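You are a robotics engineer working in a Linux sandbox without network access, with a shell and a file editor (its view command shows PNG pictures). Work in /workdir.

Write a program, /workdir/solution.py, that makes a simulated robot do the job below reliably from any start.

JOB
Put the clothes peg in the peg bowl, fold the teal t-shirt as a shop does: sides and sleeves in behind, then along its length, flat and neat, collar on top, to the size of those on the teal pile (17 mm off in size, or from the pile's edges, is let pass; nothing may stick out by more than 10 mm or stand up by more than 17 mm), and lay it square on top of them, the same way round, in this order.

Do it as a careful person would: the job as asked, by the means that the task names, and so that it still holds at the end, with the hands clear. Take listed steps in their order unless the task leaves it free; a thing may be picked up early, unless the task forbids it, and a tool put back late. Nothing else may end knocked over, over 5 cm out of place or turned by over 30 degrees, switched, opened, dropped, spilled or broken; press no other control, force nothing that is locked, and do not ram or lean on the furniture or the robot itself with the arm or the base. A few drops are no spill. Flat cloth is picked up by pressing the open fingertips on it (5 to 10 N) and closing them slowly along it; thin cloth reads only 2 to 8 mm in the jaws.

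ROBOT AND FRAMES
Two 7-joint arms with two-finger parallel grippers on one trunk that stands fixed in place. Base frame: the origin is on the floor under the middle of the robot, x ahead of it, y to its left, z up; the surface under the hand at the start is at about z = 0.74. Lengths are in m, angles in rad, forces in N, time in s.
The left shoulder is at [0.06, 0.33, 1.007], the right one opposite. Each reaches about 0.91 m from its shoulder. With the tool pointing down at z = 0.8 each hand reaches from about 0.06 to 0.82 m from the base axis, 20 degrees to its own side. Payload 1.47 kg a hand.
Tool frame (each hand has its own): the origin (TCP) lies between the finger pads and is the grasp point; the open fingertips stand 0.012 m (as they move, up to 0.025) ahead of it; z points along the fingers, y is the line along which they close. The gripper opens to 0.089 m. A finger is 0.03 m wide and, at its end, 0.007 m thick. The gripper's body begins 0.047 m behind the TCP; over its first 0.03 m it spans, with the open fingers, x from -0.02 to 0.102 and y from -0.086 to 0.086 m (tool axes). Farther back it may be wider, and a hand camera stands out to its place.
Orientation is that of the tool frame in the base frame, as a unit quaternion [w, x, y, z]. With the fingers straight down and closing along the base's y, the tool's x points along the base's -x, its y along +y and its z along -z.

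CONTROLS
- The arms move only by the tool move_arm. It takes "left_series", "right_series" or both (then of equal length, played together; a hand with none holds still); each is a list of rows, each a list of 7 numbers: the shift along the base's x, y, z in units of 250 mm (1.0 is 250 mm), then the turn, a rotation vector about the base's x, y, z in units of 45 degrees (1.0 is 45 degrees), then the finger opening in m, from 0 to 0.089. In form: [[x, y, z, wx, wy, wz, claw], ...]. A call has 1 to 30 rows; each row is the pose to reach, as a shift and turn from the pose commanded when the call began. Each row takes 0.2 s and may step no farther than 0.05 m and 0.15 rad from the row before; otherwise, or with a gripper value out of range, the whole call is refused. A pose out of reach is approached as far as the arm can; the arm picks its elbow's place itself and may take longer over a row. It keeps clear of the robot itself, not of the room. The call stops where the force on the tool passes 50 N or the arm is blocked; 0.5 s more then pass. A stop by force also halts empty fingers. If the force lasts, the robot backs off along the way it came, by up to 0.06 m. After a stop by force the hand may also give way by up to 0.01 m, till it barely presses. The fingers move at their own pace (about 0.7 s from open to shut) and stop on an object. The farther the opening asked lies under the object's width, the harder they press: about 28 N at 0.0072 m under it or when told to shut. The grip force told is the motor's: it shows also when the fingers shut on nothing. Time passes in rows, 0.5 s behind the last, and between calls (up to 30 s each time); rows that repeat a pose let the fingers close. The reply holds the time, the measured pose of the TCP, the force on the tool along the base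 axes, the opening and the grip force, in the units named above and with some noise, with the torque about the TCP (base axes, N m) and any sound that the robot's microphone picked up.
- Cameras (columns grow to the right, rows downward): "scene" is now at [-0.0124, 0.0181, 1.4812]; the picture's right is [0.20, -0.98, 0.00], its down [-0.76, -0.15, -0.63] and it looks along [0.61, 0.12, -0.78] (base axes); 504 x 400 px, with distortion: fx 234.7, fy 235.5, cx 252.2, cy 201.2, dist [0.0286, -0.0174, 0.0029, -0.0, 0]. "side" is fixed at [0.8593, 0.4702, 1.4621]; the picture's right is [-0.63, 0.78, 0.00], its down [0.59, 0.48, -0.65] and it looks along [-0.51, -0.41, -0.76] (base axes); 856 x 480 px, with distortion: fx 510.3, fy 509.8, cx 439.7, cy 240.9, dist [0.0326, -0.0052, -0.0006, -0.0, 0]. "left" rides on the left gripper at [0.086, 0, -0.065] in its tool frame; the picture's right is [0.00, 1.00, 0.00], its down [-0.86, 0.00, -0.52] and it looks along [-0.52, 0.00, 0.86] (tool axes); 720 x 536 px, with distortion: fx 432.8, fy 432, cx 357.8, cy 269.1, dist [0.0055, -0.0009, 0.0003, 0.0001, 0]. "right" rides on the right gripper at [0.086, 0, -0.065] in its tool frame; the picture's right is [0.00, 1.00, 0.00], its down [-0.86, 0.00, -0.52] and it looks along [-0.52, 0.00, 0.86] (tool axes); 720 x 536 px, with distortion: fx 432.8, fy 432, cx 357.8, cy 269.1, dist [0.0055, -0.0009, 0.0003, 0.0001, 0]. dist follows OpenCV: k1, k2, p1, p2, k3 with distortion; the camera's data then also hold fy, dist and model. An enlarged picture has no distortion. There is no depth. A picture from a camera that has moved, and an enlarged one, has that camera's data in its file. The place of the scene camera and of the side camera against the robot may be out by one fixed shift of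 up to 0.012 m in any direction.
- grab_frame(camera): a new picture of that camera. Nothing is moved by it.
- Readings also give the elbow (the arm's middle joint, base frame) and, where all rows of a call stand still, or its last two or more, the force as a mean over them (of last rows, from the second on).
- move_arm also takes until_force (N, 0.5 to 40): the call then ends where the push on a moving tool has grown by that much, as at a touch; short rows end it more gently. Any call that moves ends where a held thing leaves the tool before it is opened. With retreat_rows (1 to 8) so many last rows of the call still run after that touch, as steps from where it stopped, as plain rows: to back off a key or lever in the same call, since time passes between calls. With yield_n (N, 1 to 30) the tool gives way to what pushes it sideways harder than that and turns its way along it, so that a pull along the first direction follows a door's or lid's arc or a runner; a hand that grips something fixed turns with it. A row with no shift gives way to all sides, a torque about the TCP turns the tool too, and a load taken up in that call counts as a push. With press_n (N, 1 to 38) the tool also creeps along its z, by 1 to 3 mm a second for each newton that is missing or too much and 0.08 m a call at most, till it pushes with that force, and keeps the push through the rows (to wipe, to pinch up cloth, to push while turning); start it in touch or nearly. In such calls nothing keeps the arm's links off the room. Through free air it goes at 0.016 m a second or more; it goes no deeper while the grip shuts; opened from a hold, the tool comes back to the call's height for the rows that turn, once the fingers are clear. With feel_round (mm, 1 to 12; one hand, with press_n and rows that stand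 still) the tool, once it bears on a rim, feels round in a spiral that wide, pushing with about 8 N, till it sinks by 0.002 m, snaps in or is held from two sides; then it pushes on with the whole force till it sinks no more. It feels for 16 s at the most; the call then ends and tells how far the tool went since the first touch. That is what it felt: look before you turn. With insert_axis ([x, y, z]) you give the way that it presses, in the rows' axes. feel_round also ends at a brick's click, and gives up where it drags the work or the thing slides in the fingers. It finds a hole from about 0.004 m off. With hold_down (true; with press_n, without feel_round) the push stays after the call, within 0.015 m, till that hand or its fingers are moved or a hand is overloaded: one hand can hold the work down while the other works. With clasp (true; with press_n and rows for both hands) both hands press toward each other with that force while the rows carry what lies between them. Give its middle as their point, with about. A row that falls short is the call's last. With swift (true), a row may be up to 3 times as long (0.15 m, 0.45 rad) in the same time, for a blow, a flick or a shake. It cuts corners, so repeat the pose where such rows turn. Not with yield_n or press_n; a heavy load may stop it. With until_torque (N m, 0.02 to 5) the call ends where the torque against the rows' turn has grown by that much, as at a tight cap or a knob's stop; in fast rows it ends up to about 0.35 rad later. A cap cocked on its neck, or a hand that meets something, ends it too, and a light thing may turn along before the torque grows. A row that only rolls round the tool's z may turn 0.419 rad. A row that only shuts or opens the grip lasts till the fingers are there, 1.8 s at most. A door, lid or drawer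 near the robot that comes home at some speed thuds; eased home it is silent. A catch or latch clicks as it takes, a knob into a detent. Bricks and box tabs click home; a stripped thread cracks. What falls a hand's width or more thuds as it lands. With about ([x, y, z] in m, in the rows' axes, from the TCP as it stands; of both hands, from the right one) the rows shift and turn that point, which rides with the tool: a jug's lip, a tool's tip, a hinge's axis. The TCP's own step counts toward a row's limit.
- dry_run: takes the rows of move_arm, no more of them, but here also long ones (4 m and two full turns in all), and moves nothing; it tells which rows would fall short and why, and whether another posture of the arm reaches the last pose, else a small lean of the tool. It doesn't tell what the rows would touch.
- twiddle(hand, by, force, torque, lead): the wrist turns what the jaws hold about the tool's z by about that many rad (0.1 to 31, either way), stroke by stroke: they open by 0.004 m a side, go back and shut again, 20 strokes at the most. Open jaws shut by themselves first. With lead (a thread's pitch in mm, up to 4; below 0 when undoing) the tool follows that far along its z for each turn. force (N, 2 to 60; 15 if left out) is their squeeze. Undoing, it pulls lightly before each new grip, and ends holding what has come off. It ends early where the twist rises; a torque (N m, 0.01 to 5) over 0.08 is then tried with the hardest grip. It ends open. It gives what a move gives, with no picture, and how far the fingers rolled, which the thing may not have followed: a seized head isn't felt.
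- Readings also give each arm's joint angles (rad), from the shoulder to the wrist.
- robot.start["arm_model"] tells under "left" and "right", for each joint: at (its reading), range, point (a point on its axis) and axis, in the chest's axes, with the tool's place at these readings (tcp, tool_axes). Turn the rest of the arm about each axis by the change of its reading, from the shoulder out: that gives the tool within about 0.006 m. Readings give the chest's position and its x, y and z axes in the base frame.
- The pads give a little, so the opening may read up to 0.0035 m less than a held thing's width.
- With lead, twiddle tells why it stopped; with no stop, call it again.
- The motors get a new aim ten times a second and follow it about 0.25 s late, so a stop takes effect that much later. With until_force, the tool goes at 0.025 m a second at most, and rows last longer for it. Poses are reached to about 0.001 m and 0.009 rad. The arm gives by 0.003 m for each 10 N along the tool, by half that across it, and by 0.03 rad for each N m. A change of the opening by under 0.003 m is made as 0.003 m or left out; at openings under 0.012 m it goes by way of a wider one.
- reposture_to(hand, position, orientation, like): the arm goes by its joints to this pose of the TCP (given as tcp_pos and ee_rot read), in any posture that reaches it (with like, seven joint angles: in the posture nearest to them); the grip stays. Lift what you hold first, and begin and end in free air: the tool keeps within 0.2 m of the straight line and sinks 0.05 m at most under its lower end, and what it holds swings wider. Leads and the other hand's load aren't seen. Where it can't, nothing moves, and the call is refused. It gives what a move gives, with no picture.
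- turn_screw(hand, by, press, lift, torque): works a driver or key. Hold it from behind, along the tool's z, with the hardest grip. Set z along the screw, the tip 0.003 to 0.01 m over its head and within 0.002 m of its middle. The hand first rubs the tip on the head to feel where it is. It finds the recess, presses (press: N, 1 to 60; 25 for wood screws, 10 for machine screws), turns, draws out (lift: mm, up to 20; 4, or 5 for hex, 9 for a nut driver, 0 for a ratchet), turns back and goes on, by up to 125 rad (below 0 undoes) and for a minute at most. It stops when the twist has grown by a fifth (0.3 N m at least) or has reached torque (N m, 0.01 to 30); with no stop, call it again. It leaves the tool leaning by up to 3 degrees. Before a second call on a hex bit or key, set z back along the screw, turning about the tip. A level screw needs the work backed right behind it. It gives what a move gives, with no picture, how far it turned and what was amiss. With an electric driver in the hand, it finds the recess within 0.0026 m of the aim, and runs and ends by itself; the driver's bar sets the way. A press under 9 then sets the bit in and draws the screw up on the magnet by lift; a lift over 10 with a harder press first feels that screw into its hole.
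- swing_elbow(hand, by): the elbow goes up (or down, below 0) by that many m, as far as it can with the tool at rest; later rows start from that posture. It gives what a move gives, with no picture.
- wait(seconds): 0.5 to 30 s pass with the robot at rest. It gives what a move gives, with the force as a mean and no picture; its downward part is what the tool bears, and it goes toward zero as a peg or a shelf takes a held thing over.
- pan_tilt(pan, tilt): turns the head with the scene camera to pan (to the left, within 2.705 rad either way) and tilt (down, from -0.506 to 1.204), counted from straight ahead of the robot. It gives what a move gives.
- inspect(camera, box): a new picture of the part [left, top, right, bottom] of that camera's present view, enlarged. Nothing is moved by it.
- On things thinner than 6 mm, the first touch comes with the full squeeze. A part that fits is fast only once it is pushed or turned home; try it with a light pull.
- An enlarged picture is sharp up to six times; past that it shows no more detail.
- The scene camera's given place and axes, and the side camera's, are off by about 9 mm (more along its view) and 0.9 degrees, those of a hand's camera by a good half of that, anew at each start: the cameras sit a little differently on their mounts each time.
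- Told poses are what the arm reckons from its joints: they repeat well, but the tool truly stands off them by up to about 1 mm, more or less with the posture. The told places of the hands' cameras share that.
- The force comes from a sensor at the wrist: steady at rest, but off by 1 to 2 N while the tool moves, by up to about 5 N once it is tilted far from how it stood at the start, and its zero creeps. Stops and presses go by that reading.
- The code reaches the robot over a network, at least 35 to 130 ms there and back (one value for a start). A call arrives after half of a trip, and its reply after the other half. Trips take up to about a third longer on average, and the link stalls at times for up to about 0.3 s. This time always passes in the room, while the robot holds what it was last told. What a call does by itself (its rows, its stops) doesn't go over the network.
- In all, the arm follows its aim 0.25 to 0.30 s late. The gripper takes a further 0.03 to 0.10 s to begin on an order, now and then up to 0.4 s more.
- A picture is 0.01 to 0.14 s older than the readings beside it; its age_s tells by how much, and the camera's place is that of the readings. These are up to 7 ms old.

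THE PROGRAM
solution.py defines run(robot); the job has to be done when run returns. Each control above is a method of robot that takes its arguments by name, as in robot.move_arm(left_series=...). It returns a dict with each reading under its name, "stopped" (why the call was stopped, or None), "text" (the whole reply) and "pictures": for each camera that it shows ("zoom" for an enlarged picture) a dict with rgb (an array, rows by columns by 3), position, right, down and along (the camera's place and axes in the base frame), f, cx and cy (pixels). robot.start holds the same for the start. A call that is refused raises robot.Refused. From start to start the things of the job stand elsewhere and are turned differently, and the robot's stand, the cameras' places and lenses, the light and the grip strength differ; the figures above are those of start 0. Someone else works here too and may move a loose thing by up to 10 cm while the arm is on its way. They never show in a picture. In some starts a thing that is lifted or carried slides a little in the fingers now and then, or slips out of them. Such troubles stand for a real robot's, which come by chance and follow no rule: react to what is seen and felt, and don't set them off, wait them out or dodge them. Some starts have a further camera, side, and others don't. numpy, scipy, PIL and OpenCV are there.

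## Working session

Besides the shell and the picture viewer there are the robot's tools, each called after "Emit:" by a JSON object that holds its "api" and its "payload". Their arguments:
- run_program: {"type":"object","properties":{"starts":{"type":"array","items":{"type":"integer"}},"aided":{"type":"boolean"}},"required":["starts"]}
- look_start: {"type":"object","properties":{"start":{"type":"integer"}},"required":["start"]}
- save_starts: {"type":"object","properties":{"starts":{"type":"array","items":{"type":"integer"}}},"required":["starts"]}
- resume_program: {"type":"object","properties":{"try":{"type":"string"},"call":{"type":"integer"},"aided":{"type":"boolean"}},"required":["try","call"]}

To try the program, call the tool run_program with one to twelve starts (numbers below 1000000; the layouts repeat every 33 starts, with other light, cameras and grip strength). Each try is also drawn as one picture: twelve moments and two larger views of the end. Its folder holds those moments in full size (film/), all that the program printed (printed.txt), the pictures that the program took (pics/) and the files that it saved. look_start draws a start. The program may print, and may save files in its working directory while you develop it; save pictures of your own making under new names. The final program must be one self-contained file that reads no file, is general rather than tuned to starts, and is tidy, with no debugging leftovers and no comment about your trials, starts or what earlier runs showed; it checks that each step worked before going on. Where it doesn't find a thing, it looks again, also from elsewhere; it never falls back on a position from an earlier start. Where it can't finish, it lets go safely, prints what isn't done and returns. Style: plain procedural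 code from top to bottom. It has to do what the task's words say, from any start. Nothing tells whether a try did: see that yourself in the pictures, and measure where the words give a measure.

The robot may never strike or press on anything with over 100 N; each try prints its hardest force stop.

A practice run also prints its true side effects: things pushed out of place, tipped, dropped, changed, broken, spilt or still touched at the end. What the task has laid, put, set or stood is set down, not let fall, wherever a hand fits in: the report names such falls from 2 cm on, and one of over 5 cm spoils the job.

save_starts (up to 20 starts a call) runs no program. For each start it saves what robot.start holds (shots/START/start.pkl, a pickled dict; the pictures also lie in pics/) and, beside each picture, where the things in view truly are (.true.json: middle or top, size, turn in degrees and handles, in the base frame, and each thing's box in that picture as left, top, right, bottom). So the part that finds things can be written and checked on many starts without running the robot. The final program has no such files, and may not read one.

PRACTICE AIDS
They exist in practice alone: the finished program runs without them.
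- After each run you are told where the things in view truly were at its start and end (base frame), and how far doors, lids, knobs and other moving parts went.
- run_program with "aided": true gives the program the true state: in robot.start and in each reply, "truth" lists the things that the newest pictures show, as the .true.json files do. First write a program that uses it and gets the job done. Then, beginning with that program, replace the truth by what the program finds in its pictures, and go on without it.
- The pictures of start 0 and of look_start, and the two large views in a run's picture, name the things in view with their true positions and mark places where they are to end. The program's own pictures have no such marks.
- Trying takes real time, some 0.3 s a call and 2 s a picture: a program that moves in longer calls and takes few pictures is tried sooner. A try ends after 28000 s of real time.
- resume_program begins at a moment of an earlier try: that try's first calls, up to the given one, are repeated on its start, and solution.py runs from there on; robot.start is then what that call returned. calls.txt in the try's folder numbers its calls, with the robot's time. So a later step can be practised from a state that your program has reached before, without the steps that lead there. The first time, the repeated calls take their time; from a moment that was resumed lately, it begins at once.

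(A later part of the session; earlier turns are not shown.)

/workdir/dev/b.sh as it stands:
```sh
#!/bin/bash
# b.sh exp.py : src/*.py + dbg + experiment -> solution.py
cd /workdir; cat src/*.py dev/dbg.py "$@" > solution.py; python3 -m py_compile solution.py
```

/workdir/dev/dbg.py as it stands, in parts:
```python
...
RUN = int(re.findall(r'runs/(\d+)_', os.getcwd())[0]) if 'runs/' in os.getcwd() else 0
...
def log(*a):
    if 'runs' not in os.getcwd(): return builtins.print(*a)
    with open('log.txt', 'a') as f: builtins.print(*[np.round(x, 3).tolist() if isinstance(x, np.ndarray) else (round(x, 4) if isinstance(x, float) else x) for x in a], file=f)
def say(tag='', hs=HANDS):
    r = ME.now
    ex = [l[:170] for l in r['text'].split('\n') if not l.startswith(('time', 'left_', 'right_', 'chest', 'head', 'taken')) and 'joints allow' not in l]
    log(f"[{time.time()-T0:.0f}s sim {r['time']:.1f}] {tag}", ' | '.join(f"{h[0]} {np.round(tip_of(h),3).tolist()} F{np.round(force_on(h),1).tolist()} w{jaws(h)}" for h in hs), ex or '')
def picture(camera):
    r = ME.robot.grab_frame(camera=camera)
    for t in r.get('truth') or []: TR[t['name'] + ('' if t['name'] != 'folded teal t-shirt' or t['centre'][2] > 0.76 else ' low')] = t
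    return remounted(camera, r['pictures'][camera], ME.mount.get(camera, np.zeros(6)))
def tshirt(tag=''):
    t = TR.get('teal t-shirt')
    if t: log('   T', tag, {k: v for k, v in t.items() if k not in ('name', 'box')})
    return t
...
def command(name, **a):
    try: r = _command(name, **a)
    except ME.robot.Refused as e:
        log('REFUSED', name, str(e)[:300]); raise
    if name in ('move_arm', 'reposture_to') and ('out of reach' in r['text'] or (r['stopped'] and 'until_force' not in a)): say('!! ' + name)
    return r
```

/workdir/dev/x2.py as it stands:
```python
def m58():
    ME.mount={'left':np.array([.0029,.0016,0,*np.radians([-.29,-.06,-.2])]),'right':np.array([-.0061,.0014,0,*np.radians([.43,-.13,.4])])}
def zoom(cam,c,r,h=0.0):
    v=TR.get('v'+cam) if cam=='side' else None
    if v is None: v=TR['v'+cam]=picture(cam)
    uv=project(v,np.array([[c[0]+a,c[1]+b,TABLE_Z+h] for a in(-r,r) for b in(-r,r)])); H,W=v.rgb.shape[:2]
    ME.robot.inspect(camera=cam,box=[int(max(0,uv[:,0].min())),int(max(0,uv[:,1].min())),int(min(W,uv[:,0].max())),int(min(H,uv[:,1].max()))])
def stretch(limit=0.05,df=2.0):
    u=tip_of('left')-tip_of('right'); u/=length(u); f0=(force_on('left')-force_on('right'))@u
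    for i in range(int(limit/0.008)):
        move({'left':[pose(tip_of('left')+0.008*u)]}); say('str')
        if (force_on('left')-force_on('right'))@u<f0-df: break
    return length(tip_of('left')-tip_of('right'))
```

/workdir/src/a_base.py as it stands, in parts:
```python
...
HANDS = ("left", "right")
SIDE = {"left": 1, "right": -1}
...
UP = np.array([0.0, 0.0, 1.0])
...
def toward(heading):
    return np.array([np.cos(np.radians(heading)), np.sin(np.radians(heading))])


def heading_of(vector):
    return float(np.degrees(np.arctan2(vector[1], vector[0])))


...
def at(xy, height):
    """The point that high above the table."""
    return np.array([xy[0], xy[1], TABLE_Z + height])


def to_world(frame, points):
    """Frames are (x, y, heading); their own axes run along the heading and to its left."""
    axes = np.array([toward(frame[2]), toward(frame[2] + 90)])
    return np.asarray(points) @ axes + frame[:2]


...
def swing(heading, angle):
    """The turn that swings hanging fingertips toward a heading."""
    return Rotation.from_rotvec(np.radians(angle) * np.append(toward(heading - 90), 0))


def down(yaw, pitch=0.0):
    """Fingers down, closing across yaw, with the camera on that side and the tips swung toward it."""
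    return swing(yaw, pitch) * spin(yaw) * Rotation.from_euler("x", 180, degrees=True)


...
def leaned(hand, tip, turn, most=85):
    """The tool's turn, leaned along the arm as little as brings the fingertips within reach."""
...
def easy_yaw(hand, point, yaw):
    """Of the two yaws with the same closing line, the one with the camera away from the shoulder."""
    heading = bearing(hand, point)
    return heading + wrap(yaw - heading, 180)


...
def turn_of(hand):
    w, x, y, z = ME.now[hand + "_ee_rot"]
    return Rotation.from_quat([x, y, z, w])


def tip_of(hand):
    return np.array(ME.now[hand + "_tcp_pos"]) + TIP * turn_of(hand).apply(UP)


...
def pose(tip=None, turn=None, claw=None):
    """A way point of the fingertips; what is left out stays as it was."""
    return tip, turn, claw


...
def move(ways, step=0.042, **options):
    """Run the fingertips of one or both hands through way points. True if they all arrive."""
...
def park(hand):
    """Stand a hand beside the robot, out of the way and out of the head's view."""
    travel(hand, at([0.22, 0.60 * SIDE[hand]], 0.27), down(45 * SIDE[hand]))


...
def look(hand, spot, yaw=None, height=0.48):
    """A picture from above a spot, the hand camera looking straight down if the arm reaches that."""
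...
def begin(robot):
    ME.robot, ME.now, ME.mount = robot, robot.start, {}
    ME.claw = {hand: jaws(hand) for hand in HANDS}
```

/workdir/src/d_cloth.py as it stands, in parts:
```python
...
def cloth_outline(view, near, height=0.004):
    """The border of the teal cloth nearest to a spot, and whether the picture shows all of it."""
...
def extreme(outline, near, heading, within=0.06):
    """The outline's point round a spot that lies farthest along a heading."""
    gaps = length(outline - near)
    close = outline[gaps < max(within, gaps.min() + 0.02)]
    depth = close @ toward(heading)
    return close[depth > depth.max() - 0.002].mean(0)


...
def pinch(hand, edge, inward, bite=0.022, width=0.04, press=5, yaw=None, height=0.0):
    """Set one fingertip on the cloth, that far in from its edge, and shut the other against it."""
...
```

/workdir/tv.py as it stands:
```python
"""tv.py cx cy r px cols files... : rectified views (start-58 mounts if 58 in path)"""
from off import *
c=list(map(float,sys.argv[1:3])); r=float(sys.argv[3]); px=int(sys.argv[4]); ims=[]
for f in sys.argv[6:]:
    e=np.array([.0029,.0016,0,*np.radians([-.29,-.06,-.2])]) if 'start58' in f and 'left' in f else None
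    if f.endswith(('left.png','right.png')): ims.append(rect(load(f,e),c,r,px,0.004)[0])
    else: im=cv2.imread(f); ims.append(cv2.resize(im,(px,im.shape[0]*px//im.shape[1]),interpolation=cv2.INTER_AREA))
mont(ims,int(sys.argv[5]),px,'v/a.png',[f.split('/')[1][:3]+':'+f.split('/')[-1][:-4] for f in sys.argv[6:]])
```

Emit:
{"api": "resume_program", "payload": {"try": "runs/013_start58", "call": 49, "aided": true}}

```text
start 58: the program ran to its end; ended at 128 s after 30 calls; force stops 0; side effects: none; picture: runs/023_start58/film.png
truly, at the start (base frame, m): clothes peg middle [0.476, -0.195, 0.746], turned -96.0 degrees; peg bowl middle [0.387, -0.428, 0.763], turned 103.0 degrees; teal t-shirt middle [0.549, 0.022, 0.766], its own corners (two of the hem, then the upper outer ends) [[0.564, 0.011, 0.741], [0.546, 0.075, 0.741], [0.534, 0.116, 0.745], [0.594, -0.066, 0.741]], the middle of its top edge [0.577, 0.133, 0.741], 24% lying open
truly, at the end (base frame, m): clothes peg middle [0.476, -0.195, 0.746], turned -96.0 degrees; peg bowl middle [0.387, -0.428, 0.763], turned 103.0 degrees; teal t-shirt middle [0.574, 0.122, 0.745], its own corners (two of the hem, then the upper outer ends) [[0.356, -0.041, 0.756], [0.374, 0.249, 0.754], [0.665, 0.274, 0.741], [0.69, -0.084, 0.75]], the middle of its top edge [0.776, 0.125, 0.742], 92% lying open
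```

```bash
cd /workdir; cut -c1-260 runs/023*/log.txt; python3 tv.py 0.58 0.09 0.3 600 3 $(ls runs/023*/pics/*.png | tail -7 | sed 6d)
```

```text
True
{'left': array([0.35      , 0.22166667]), 'right': array([ 0.35375, -0.08425])}
True
[13s sim 92.0] pinch l [0.367, 0.205, 0.744] F[-1.2, 1.5, 4.9] w0.004 
True
[34s sim 97.7] pinch r [0.371, -0.067, 0.743] F[-1.5, -0.4, 4.9] w0.0029 
[49s sim 102.0] up l [0.68, 0.215, 1.218] F[-0.7, -0.7, -0.5] w0.0036 | r [0.68, -0.035, 1.217] F[-0.7, -0.2, -0.9] w0.0029 
[51s sim 102.8] str l [0.679, 0.223, 1.219] F[-0.7, -0.6, -1.0] w0.0036 | r [0.68, -0.035, 1.218] F[-0.7, 0.0, -0.8] w0.0029 
[54s sim 103.6] str l [0.68, 0.23, 1.218] F[-0.4, -1.0, -0.8] w0.0036 | r [0.68, -0.035, 1.217] F[-0.8, 0.0, -0.7] w0.0029 
[57s sim 104.4] str l [0.679, 0.239, 1.218] F[-0.7, -0.8, -0.2] w0.0036 | r [0.68, -0.035, 1.217] F[-0.8, -0.1, -0.9] w0.0029 
[59s sim 105.2] str l [0.68, 0.246, 1.218] F[-0.2, -0.8, -0.8] w0.0036 | r [0.68, -0.035, 1.217] F[-0.7, -0.2, -1.0] w0.0029 
[61s sim 106.0] str l [0.679, 0.255, 1.218] F[-0.8, -0.5, -0.5] w0.0036 | r [0.68, -0.035, 1.217] F[-0.7, 0.0, -0.9] w0.0029 
[63s sim 106.8] str l [0.679, 0.263, 1.218] F[-0.8, -1.1, -0.8] w0.0036 | r [0.68, -0.035, 1.217] F[-0.8, 0.4, -0.7] w0.0029 
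   T  {'centre': [0.686, 0.138, 1.019], 'corners': [[0.645, -0.023, 0.866], [0.687, -0.042, 1.218], [0.732, 0.312, 0.898], [0.651, 0.307, 0.91]], 'top_z': 1.23, 'own_corners': [[0.677, -0.04, 1.23], [0.682, 0.263, 1.218], [0.663, 0.304, 0.898], [0.693, -0.015,
[95s sim 115.9] laid l [0.38, 0.259, 0.746] F[-0.5, -0.6, 1.0] w0.0036 | r [0.38, -0.035, 0.746] F[0.4, -0.1, 2.1] w0.0032 
   T  {'centre': [0.574, 0.122, 0.745], 'corners': [[0.357, 0.261, 0.747], [0.356, -0.041, 0.756], [0.684, -0.094, 0.748], [0.72, 0.302, 0.755]], 'top_z': 0.769, 'own_corners': [[0.356, -0.041, 0.756], [0.374, 0.249, 0.754], [0.665, 0.274, 0.741], [0.69, -0.08
```

View /workdir/v/a.png

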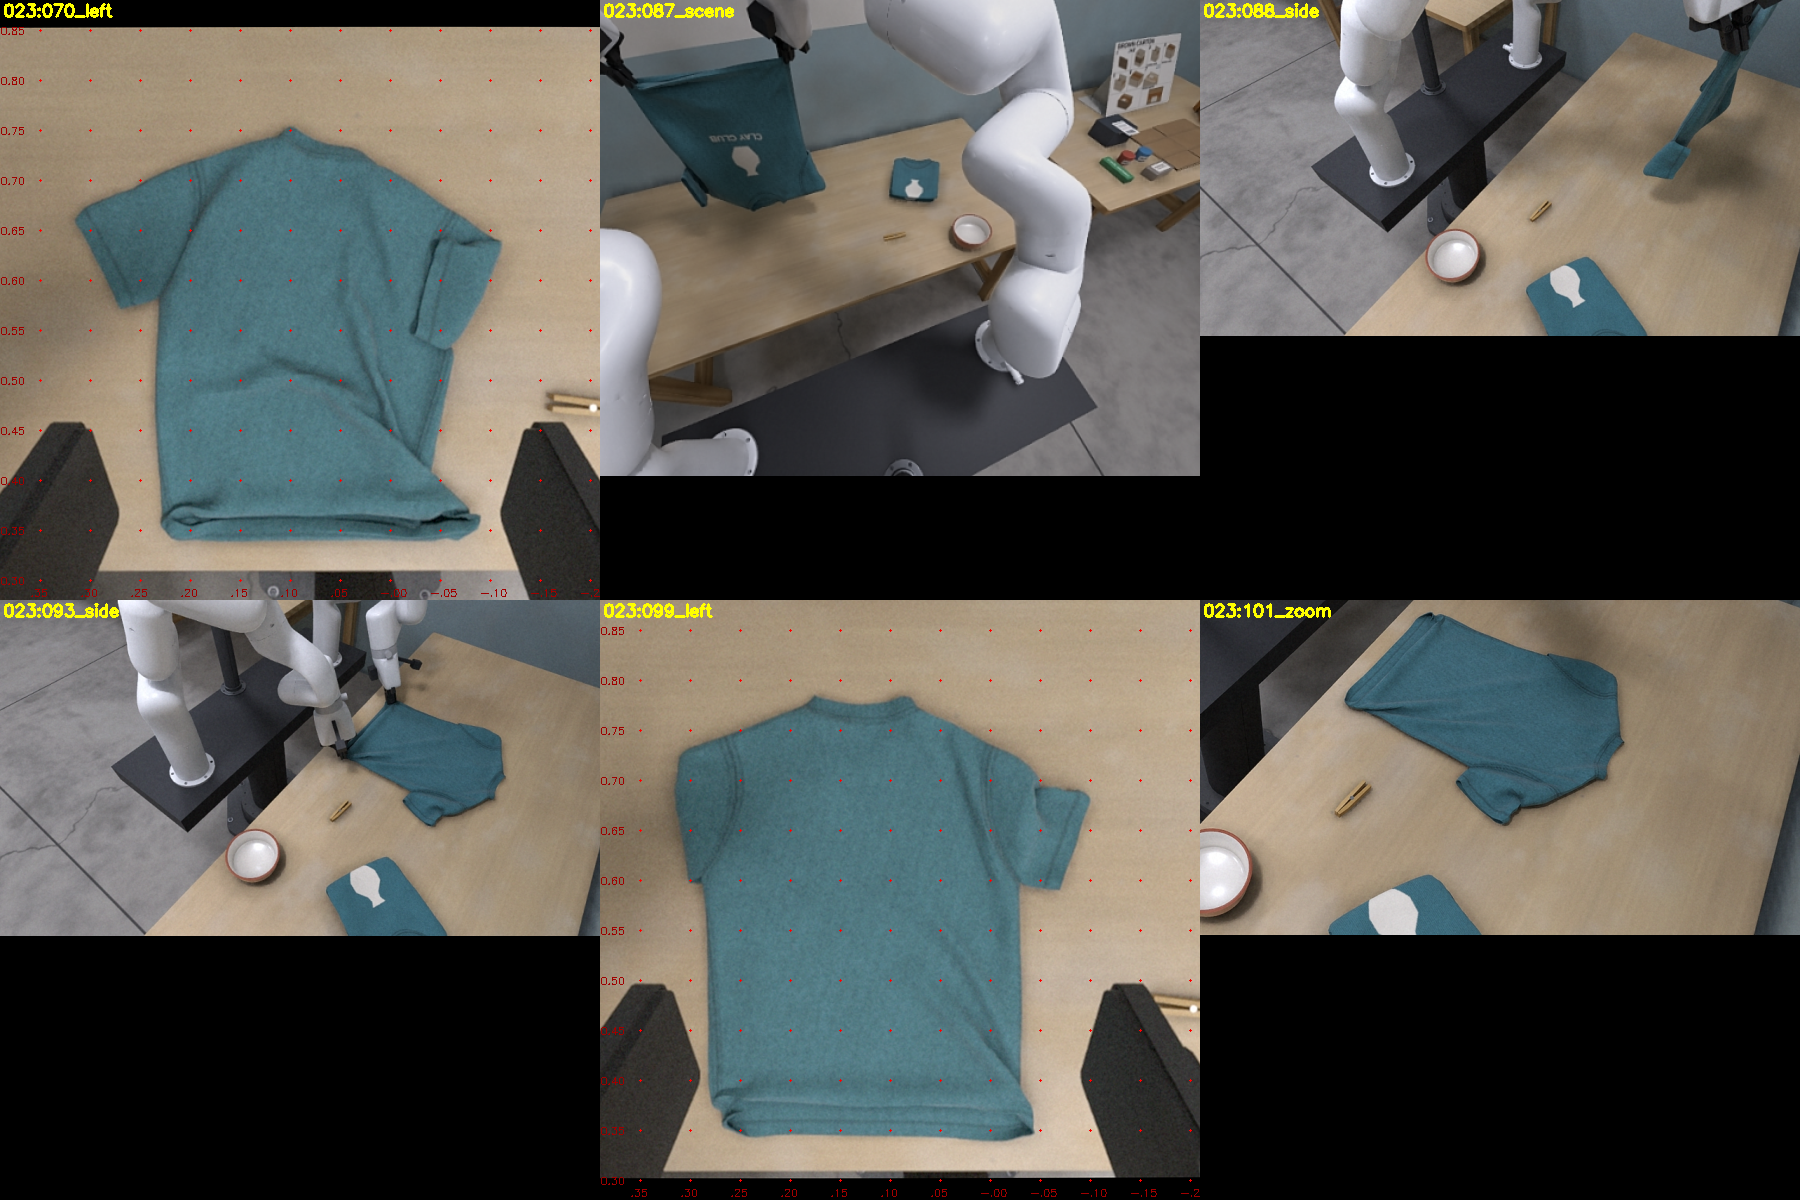

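```bash
cd /workdir; cat > dev/x3.py <<'E'
def run(robot):
    begin(robot); m58(); V=RUN-24
    park('right')
    v=look('left',(0.5,0.1),0); o,whole=cloth_outline(v,np.array([0.45,0.1])); t=tshirt()
    A,B=[np.array(c[:2]) for c in t['own_corners'][:2]]; hd=heading_of(B-A)
    A=extreme(o,A,hd-135); B=extreme(o,B,hd-45); hd=heading_of(B-A); log(A,B,hd)
    body=np.array(toward(hd+90))
    if V==0: G={'right':(A,hd+45,0.016,45),'left':(B,hd+135,0.016,-45)}
    if V==1: G={'right':(A-0.004*body,hd,0.02,90),'left':(B-0.004*body,hd+180,0.02,-90)}
    if V==2: G={'right':(A,hd+90,0.014,0),'left':(B,hd+90,0.014,0)}
    T={}
    for h in ('right','left'):
        e,inw,bite,fin=G[h]
        log(pinch(h,e,inw,bite=bite)); say('pinch',[h])
        y0=heading_of(turn_of(h).apply([1,0,0])); y1=easy_yaw(h,[0.6,0.09+0.15*SIDE[h]],fin+90); T[h]=down(y1); log(y0,y1)
    fr=np.array([0.38,0.09,0]); span=0.26
    def both(u,z,lean=0):
        out={}
        for h in HANDS:
            tip=at(to_world(fr,[u,SIDE[h]*span/2]),z); out[h]=pose(tip,leaned(h,tip,swing(0,lean)*T[h]))
        return out
    def path(pts): 
        w=[both(*p) for p in pts]; return {h:[x[h] for x in w] for h in HANDS}
    move({h:[pose(tip_of(h)+0.15*UP)] for h in HANDS})
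    move(path([(0.15,0.35),(0.3,0.49,20)])); say('up')
    span=stretch(0.06,1.5)-0.003; fr[1]=tip_of('right')[1]+span/2
    picture('scene'); tshirt()
    move(path([(0.46,0.49,30)]),step=0.03); command('wait',seconds=0.8)
    move(path([(0.44,0.44,30),(0.34,0.34,30),(0.22,0.22,25),(0.10,0.09,20),(0.04,0.03,20),(0,0.005,20)]),step=0.035); say('laid'); zoom('side',(0.42,0.09),0.17)
    move({h:[pose(tip_of(h)+0.01*np.append(toward(135*SIDE[h]),0),claw=0.024),pose(tip_of(h)+0.03*np.append(toward(135*SIDE[h]),0.2)),pose(tip_of(h)+0.05*np.append(toward(135*SIDE[h]),2))] for h in HANDS})
    park('right'); look('left',(0.6,0.09),0); tshirt()
E
sed -i "s/if t: log('   T', tag, {k: v for k, v in t.items() if k not in ('name', 'box')})/if t: log('   T', tag, t['own_corners'], t['neck'], t['lies_open'], t['top_z'])/" dev/dbg.py; dev/b.sh dev/x2.py dev/x3.py
```

```text
(no output)
```

Emit:
{"api": "resume_program", "payload": {"try": "runs/012_start58", "call": 31, "aided": true}}

```text
start 58: the program ran to its end; ended at 94 s after 25 calls; force stops 0; side effects: none; picture: runs/024_start58/film.png
truly, at the start (base frame, m): clothes peg middle [0.476, -0.195, 0.746], turned -96.0 degrees; peg bowl middle [0.387, -0.428, 0.763], turned 103.0 degrees; teal t-shirt middle [0.549, 0.022, 0.766], its own corners (two of the hem, then the upper outer ends) [[0.564, 0.011, 0.741], [0.546, 0.075, 0.741], [0.534, 0.116, 0.745], [0.594, -0.066, 0.741]], the middle of its top edge [0.577, 0.133, 0.741], 24% lying open
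truly, at the end (base frame, m): clothes peg middle [0.476, -0.195, 0.746], turned -96.0 degrees; peg bowl middle [0.387, -0.428, 0.763], turned 103.0 degrees; teal t-shirt middle [0.558, 0.085, 0.747], its own corners (two of the hem, then the upper outer ends) [[0.364, -0.065, 0.765], [0.357, 0.193, 0.753], [0.629, 0.273, 0.741], [0.678, -0.017, 0.752]], the middle of its top edge [0.767, 0.08, 0.742], 79% lying open
```

Emit:
{"api": "resume_program", "payload": {"try": "runs/012_start58", "call": 31, "aided": true}}

```text
start 58: the program ran to its end; ended at 92 s after 24 calls; force stops 0; side effects: none; picture: runs/025_start58/film.png
truly, at the start (base frame, m): clothes peg middle [0.476, -0.195, 0.746], turned -96.0 degrees; peg bowl middle [0.387, -0.428, 0.763], turned 103.0 degrees; teal t-shirt middle [0.549, 0.022, 0.766], its own corners (two of the hem, then the upper outer ends) [[0.564, 0.011, 0.741], [0.546, 0.075, 0.741], [0.534, 0.116, 0.745], [0.594, -0.066, 0.741]], the middle of its top edge [0.577, 0.133, 0.741], 24% lying open
truly, at the end (base frame, m): clothes peg middle [0.476, -0.195, 0.746], turned -96.0 degrees; peg bowl middle [0.387, -0.428, 0.763], turned 103.0 degrees; teal t-shirt middle [0.504, 0.08, 0.749], its own corners (two of the hem, then the upper outer ends) [[0.362, -0.03, 0.741], [0.358, 0.235, 0.76], [0.679, 0.25, 0.748], [0.577, -0.017, 0.756]], the middle of its top edge [0.687, 0.004, 0.746], 64% lying open
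```

Emit:
{"api": "resume_program", "payload": {"try": "runs/012_start58", "call": 31, "aided": true}}

```text
start 58: the program ran to its end; ended at 91 s after 25 calls; force stops 0; side effects: none; picture: runs/026_start58/film.png
truly, at the start (base frame, m): clothes peg middle [0.476, -0.195, 0.746], turned -96.0 degrees; peg bowl middle [0.387, -0.428, 0.763], turned 103.0 degrees; teal t-shirt middle [0.549, 0.022, 0.766], its own corners (two of the hem, then the upper outer ends) [[0.564, 0.011, 0.741], [0.546, 0.075, 0.741], [0.534, 0.116, 0.745], [0.594, -0.066, 0.741]], the middle of its top edge [0.577, 0.133, 0.741], 24% lying open
truly, at the end (base frame, m): clothes peg middle [0.476, -0.195, 0.746], turned -96.0 degrees; peg bowl middle [0.387, -0.428, 0.763], turned 103.0 degrees; teal t-shirt middle [0.571, 0.11, 0.748], its own corners (two of the hem, then the upper outer ends) [[0.39, 0.013, 0.757], [0.382, 0.227, 0.744], [0.731, 0.211, 0.757], [0.645, -0.056, 0.751]], the middle of its top edge [0.747, 0.068, 0.745], 74% lying open
```

```bash
cd /workdir; for r in runs/02[456]*; do grep -v ' str ' $r/log.txt | cut -c1-200;  grep ' str ' $r/log.txt | tail -1; done; python3 tv.py 0.58 0.09 0.3 560 3 $(for r in runs/02[456]*; do ls $r/pics/*zoom.png | tail -1; done; for r in runs/02[456]*; do ls $r/pics/*left.png | tail -1; done)
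```

```text
   T  [[0.338, -0.111, 0.75], [0.569, 0.014, 0.742], [0.543, 0.353, 0.752], [0.53, 0.15, 0.755]] [0.367, 0.34, 0.773] 0.62 0.779
[0.34, -0.084] [0.575, 0.012] 22.3231
True
[34s sim 59.1] pinch r [0.347, -0.071, 0.744] F[-0.1, -1.1, 4.0] w0.004 
-22.4856 -45.0
True
[56s sim 66.2] pinch l [0.563, 0.017, 0.743] F[0.7, 0.0, 1.8] w0.0029 
-112.6832 45.0
[83s sim 74.0] up l [0.68, 0.22, 1.229] F[-0.9, -2.3, -0.3] w0.0029 | r [0.68, -0.04, 1.229] F[-0.3, 1.6, -1.3] w0.004 
   T  [[0.686, -0.044, 1.228], [0.68, 0.235, 1.221], [0.66, 0.263, 0.889], [0.708, 0.0, 0.922]] [0.7, 0.068, 0.822] 0.13 1.253
[114s sim 84.2] laid l [0.382, 0.232, 0.748] F[0.6, -3.0, 4.1] w0.0029 | r [0.382, -0.04, 0.748] F[0.4, 2.9, 2.3] w0.004 
   T  [[0.364, -0.065, 0.765], [0.357, 0.193, 0.753], [0.629, 0.273, 0.741], [0.678, -0.017, 0.752]] [0.767, 0.08, 0.742] 0.79 0.769
[88s sim 75.6] str l [0.68, 0.234, 1.229] F[-1.0, -4.0, -0.3] w0.0029 | r [0.68, -0.039, 1.23] F[-0.4, 2.8, -0.9] w0.004 
   T  [[0.338, -0.111, 0.75], [0.569, 0.014, 0.742], [0.543, 0.353, 0.752], [0.53, 0.15, 0.755]] [0.367, 0.34, 0.773] 0.62 0.779
[0.337, -0.087] [0.576, 0.012] 22.5003
True
[31s sim 59.7] pinch r [0.356, -0.083, 0.744] F[-1.4, -0.4, 4.8] w0.0036 
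112.429 0.0
True
[52s sim 65.5] pinch l [0.562, 0.002, 0.742] F[1.2, 0.2, 3.0] w0.0036 
-67.5706 0.0
[71s sim 71.9] up l [0.679, 0.219, 1.23] F[-0.6, -2.9, -1.2] w0.0036 | r [0.68, -0.038, 1.23] F[-0.6, 2.3, -0.7] w0.0029 
   T  [[0.66, -0.036, 1.222], [0.665, 0.226, 1.232], [0.666, 0.235, 0.878], [0.657, 0.014, 0.958]] [0.66, 0.041, 0.847] 0.13 1.246
[98s sim 81.5] laid l [0.381, 0.222, 0.749] F[1.1, -1.7, 7.3] w0.0036 | r [0.382, -0.036, 0.75] F[2.0, 1.9, 7.0] w0.0029 
   T  [[0.362, -0.03, 0.741], [0.358, 0.235, 0.76], [0.679, 0.25, 0.748], [0.577, -0.017, 0.756]] [0.687, 0.004, 0.746] 0.64 0.784
[74s sim 72.7] str l [0.68, 0.226, 1.231] F[-0.5, -3.9, -0.3] w0.0036 | r [0.68, -0.037, 1.23] F[-0.9, 3.1, -0.7] w0.0029 
   T  [[0.338, -0.111, 0.75], [0.569, 0.014, 0.742], [0.543, 0.353, 0.752], [0.53, 0.15, 0.755]] [0.367, 0.34, 0.773] 0.62 0.779
[0.337, -0.087] [0.576, 0.012] 22.5003
True
[33s sim 59.7] pinch r [0.335, -0.076, 0.743] F[0.4, -1.7, 5.9] w0.0049 
22.7324 90.0
True
[52s sim 65.0] pinch l [0.571, 0.022, 0.743] F[0.2, -0.8, 2.7] w0.0029 
22.2606 -90.0
[76s sim 72.0] up l [0.68, 0.22, 1.231] F[-0.2, -3.1, -0.3] w0.0023 | r [0.679, -0.038, 1.23] F[-0.6, 2.6, -0.5] w0.0043 
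   T  [[0.682, -0.045, 1.227], [0.68, 0.216, 1.225], [0.737, 0.218, 0.875], [0.679, 0.004, 0.92]] [0.684, 0.074, 0.819] 0.14 1.242
[108s sim 82.0] laid l [0.384, 0.231, 0.747] F[0.7, -3.8, 3.7] w0.0029 | r [0.383, -0.037, 0.749] F[0.0, 3.4, 1.6] w0.0052 
   T  [[0.39, 0.013, 0.757], [0.382, 0.227, 0.744], [0.731, 0.211, 0.757], [0.645, -0.056, 0.751]] [0.747, 0.068, 0.745] 0.74 0.772
[81s sim 73.6] str l [0.68, 0.233, 1.231] F[-0.8, -5.1, 0.2] w0.0029 | r [0.679, -0.037, 1.23] F[-0.9, 4.2, -1.0] w0.0043 
```

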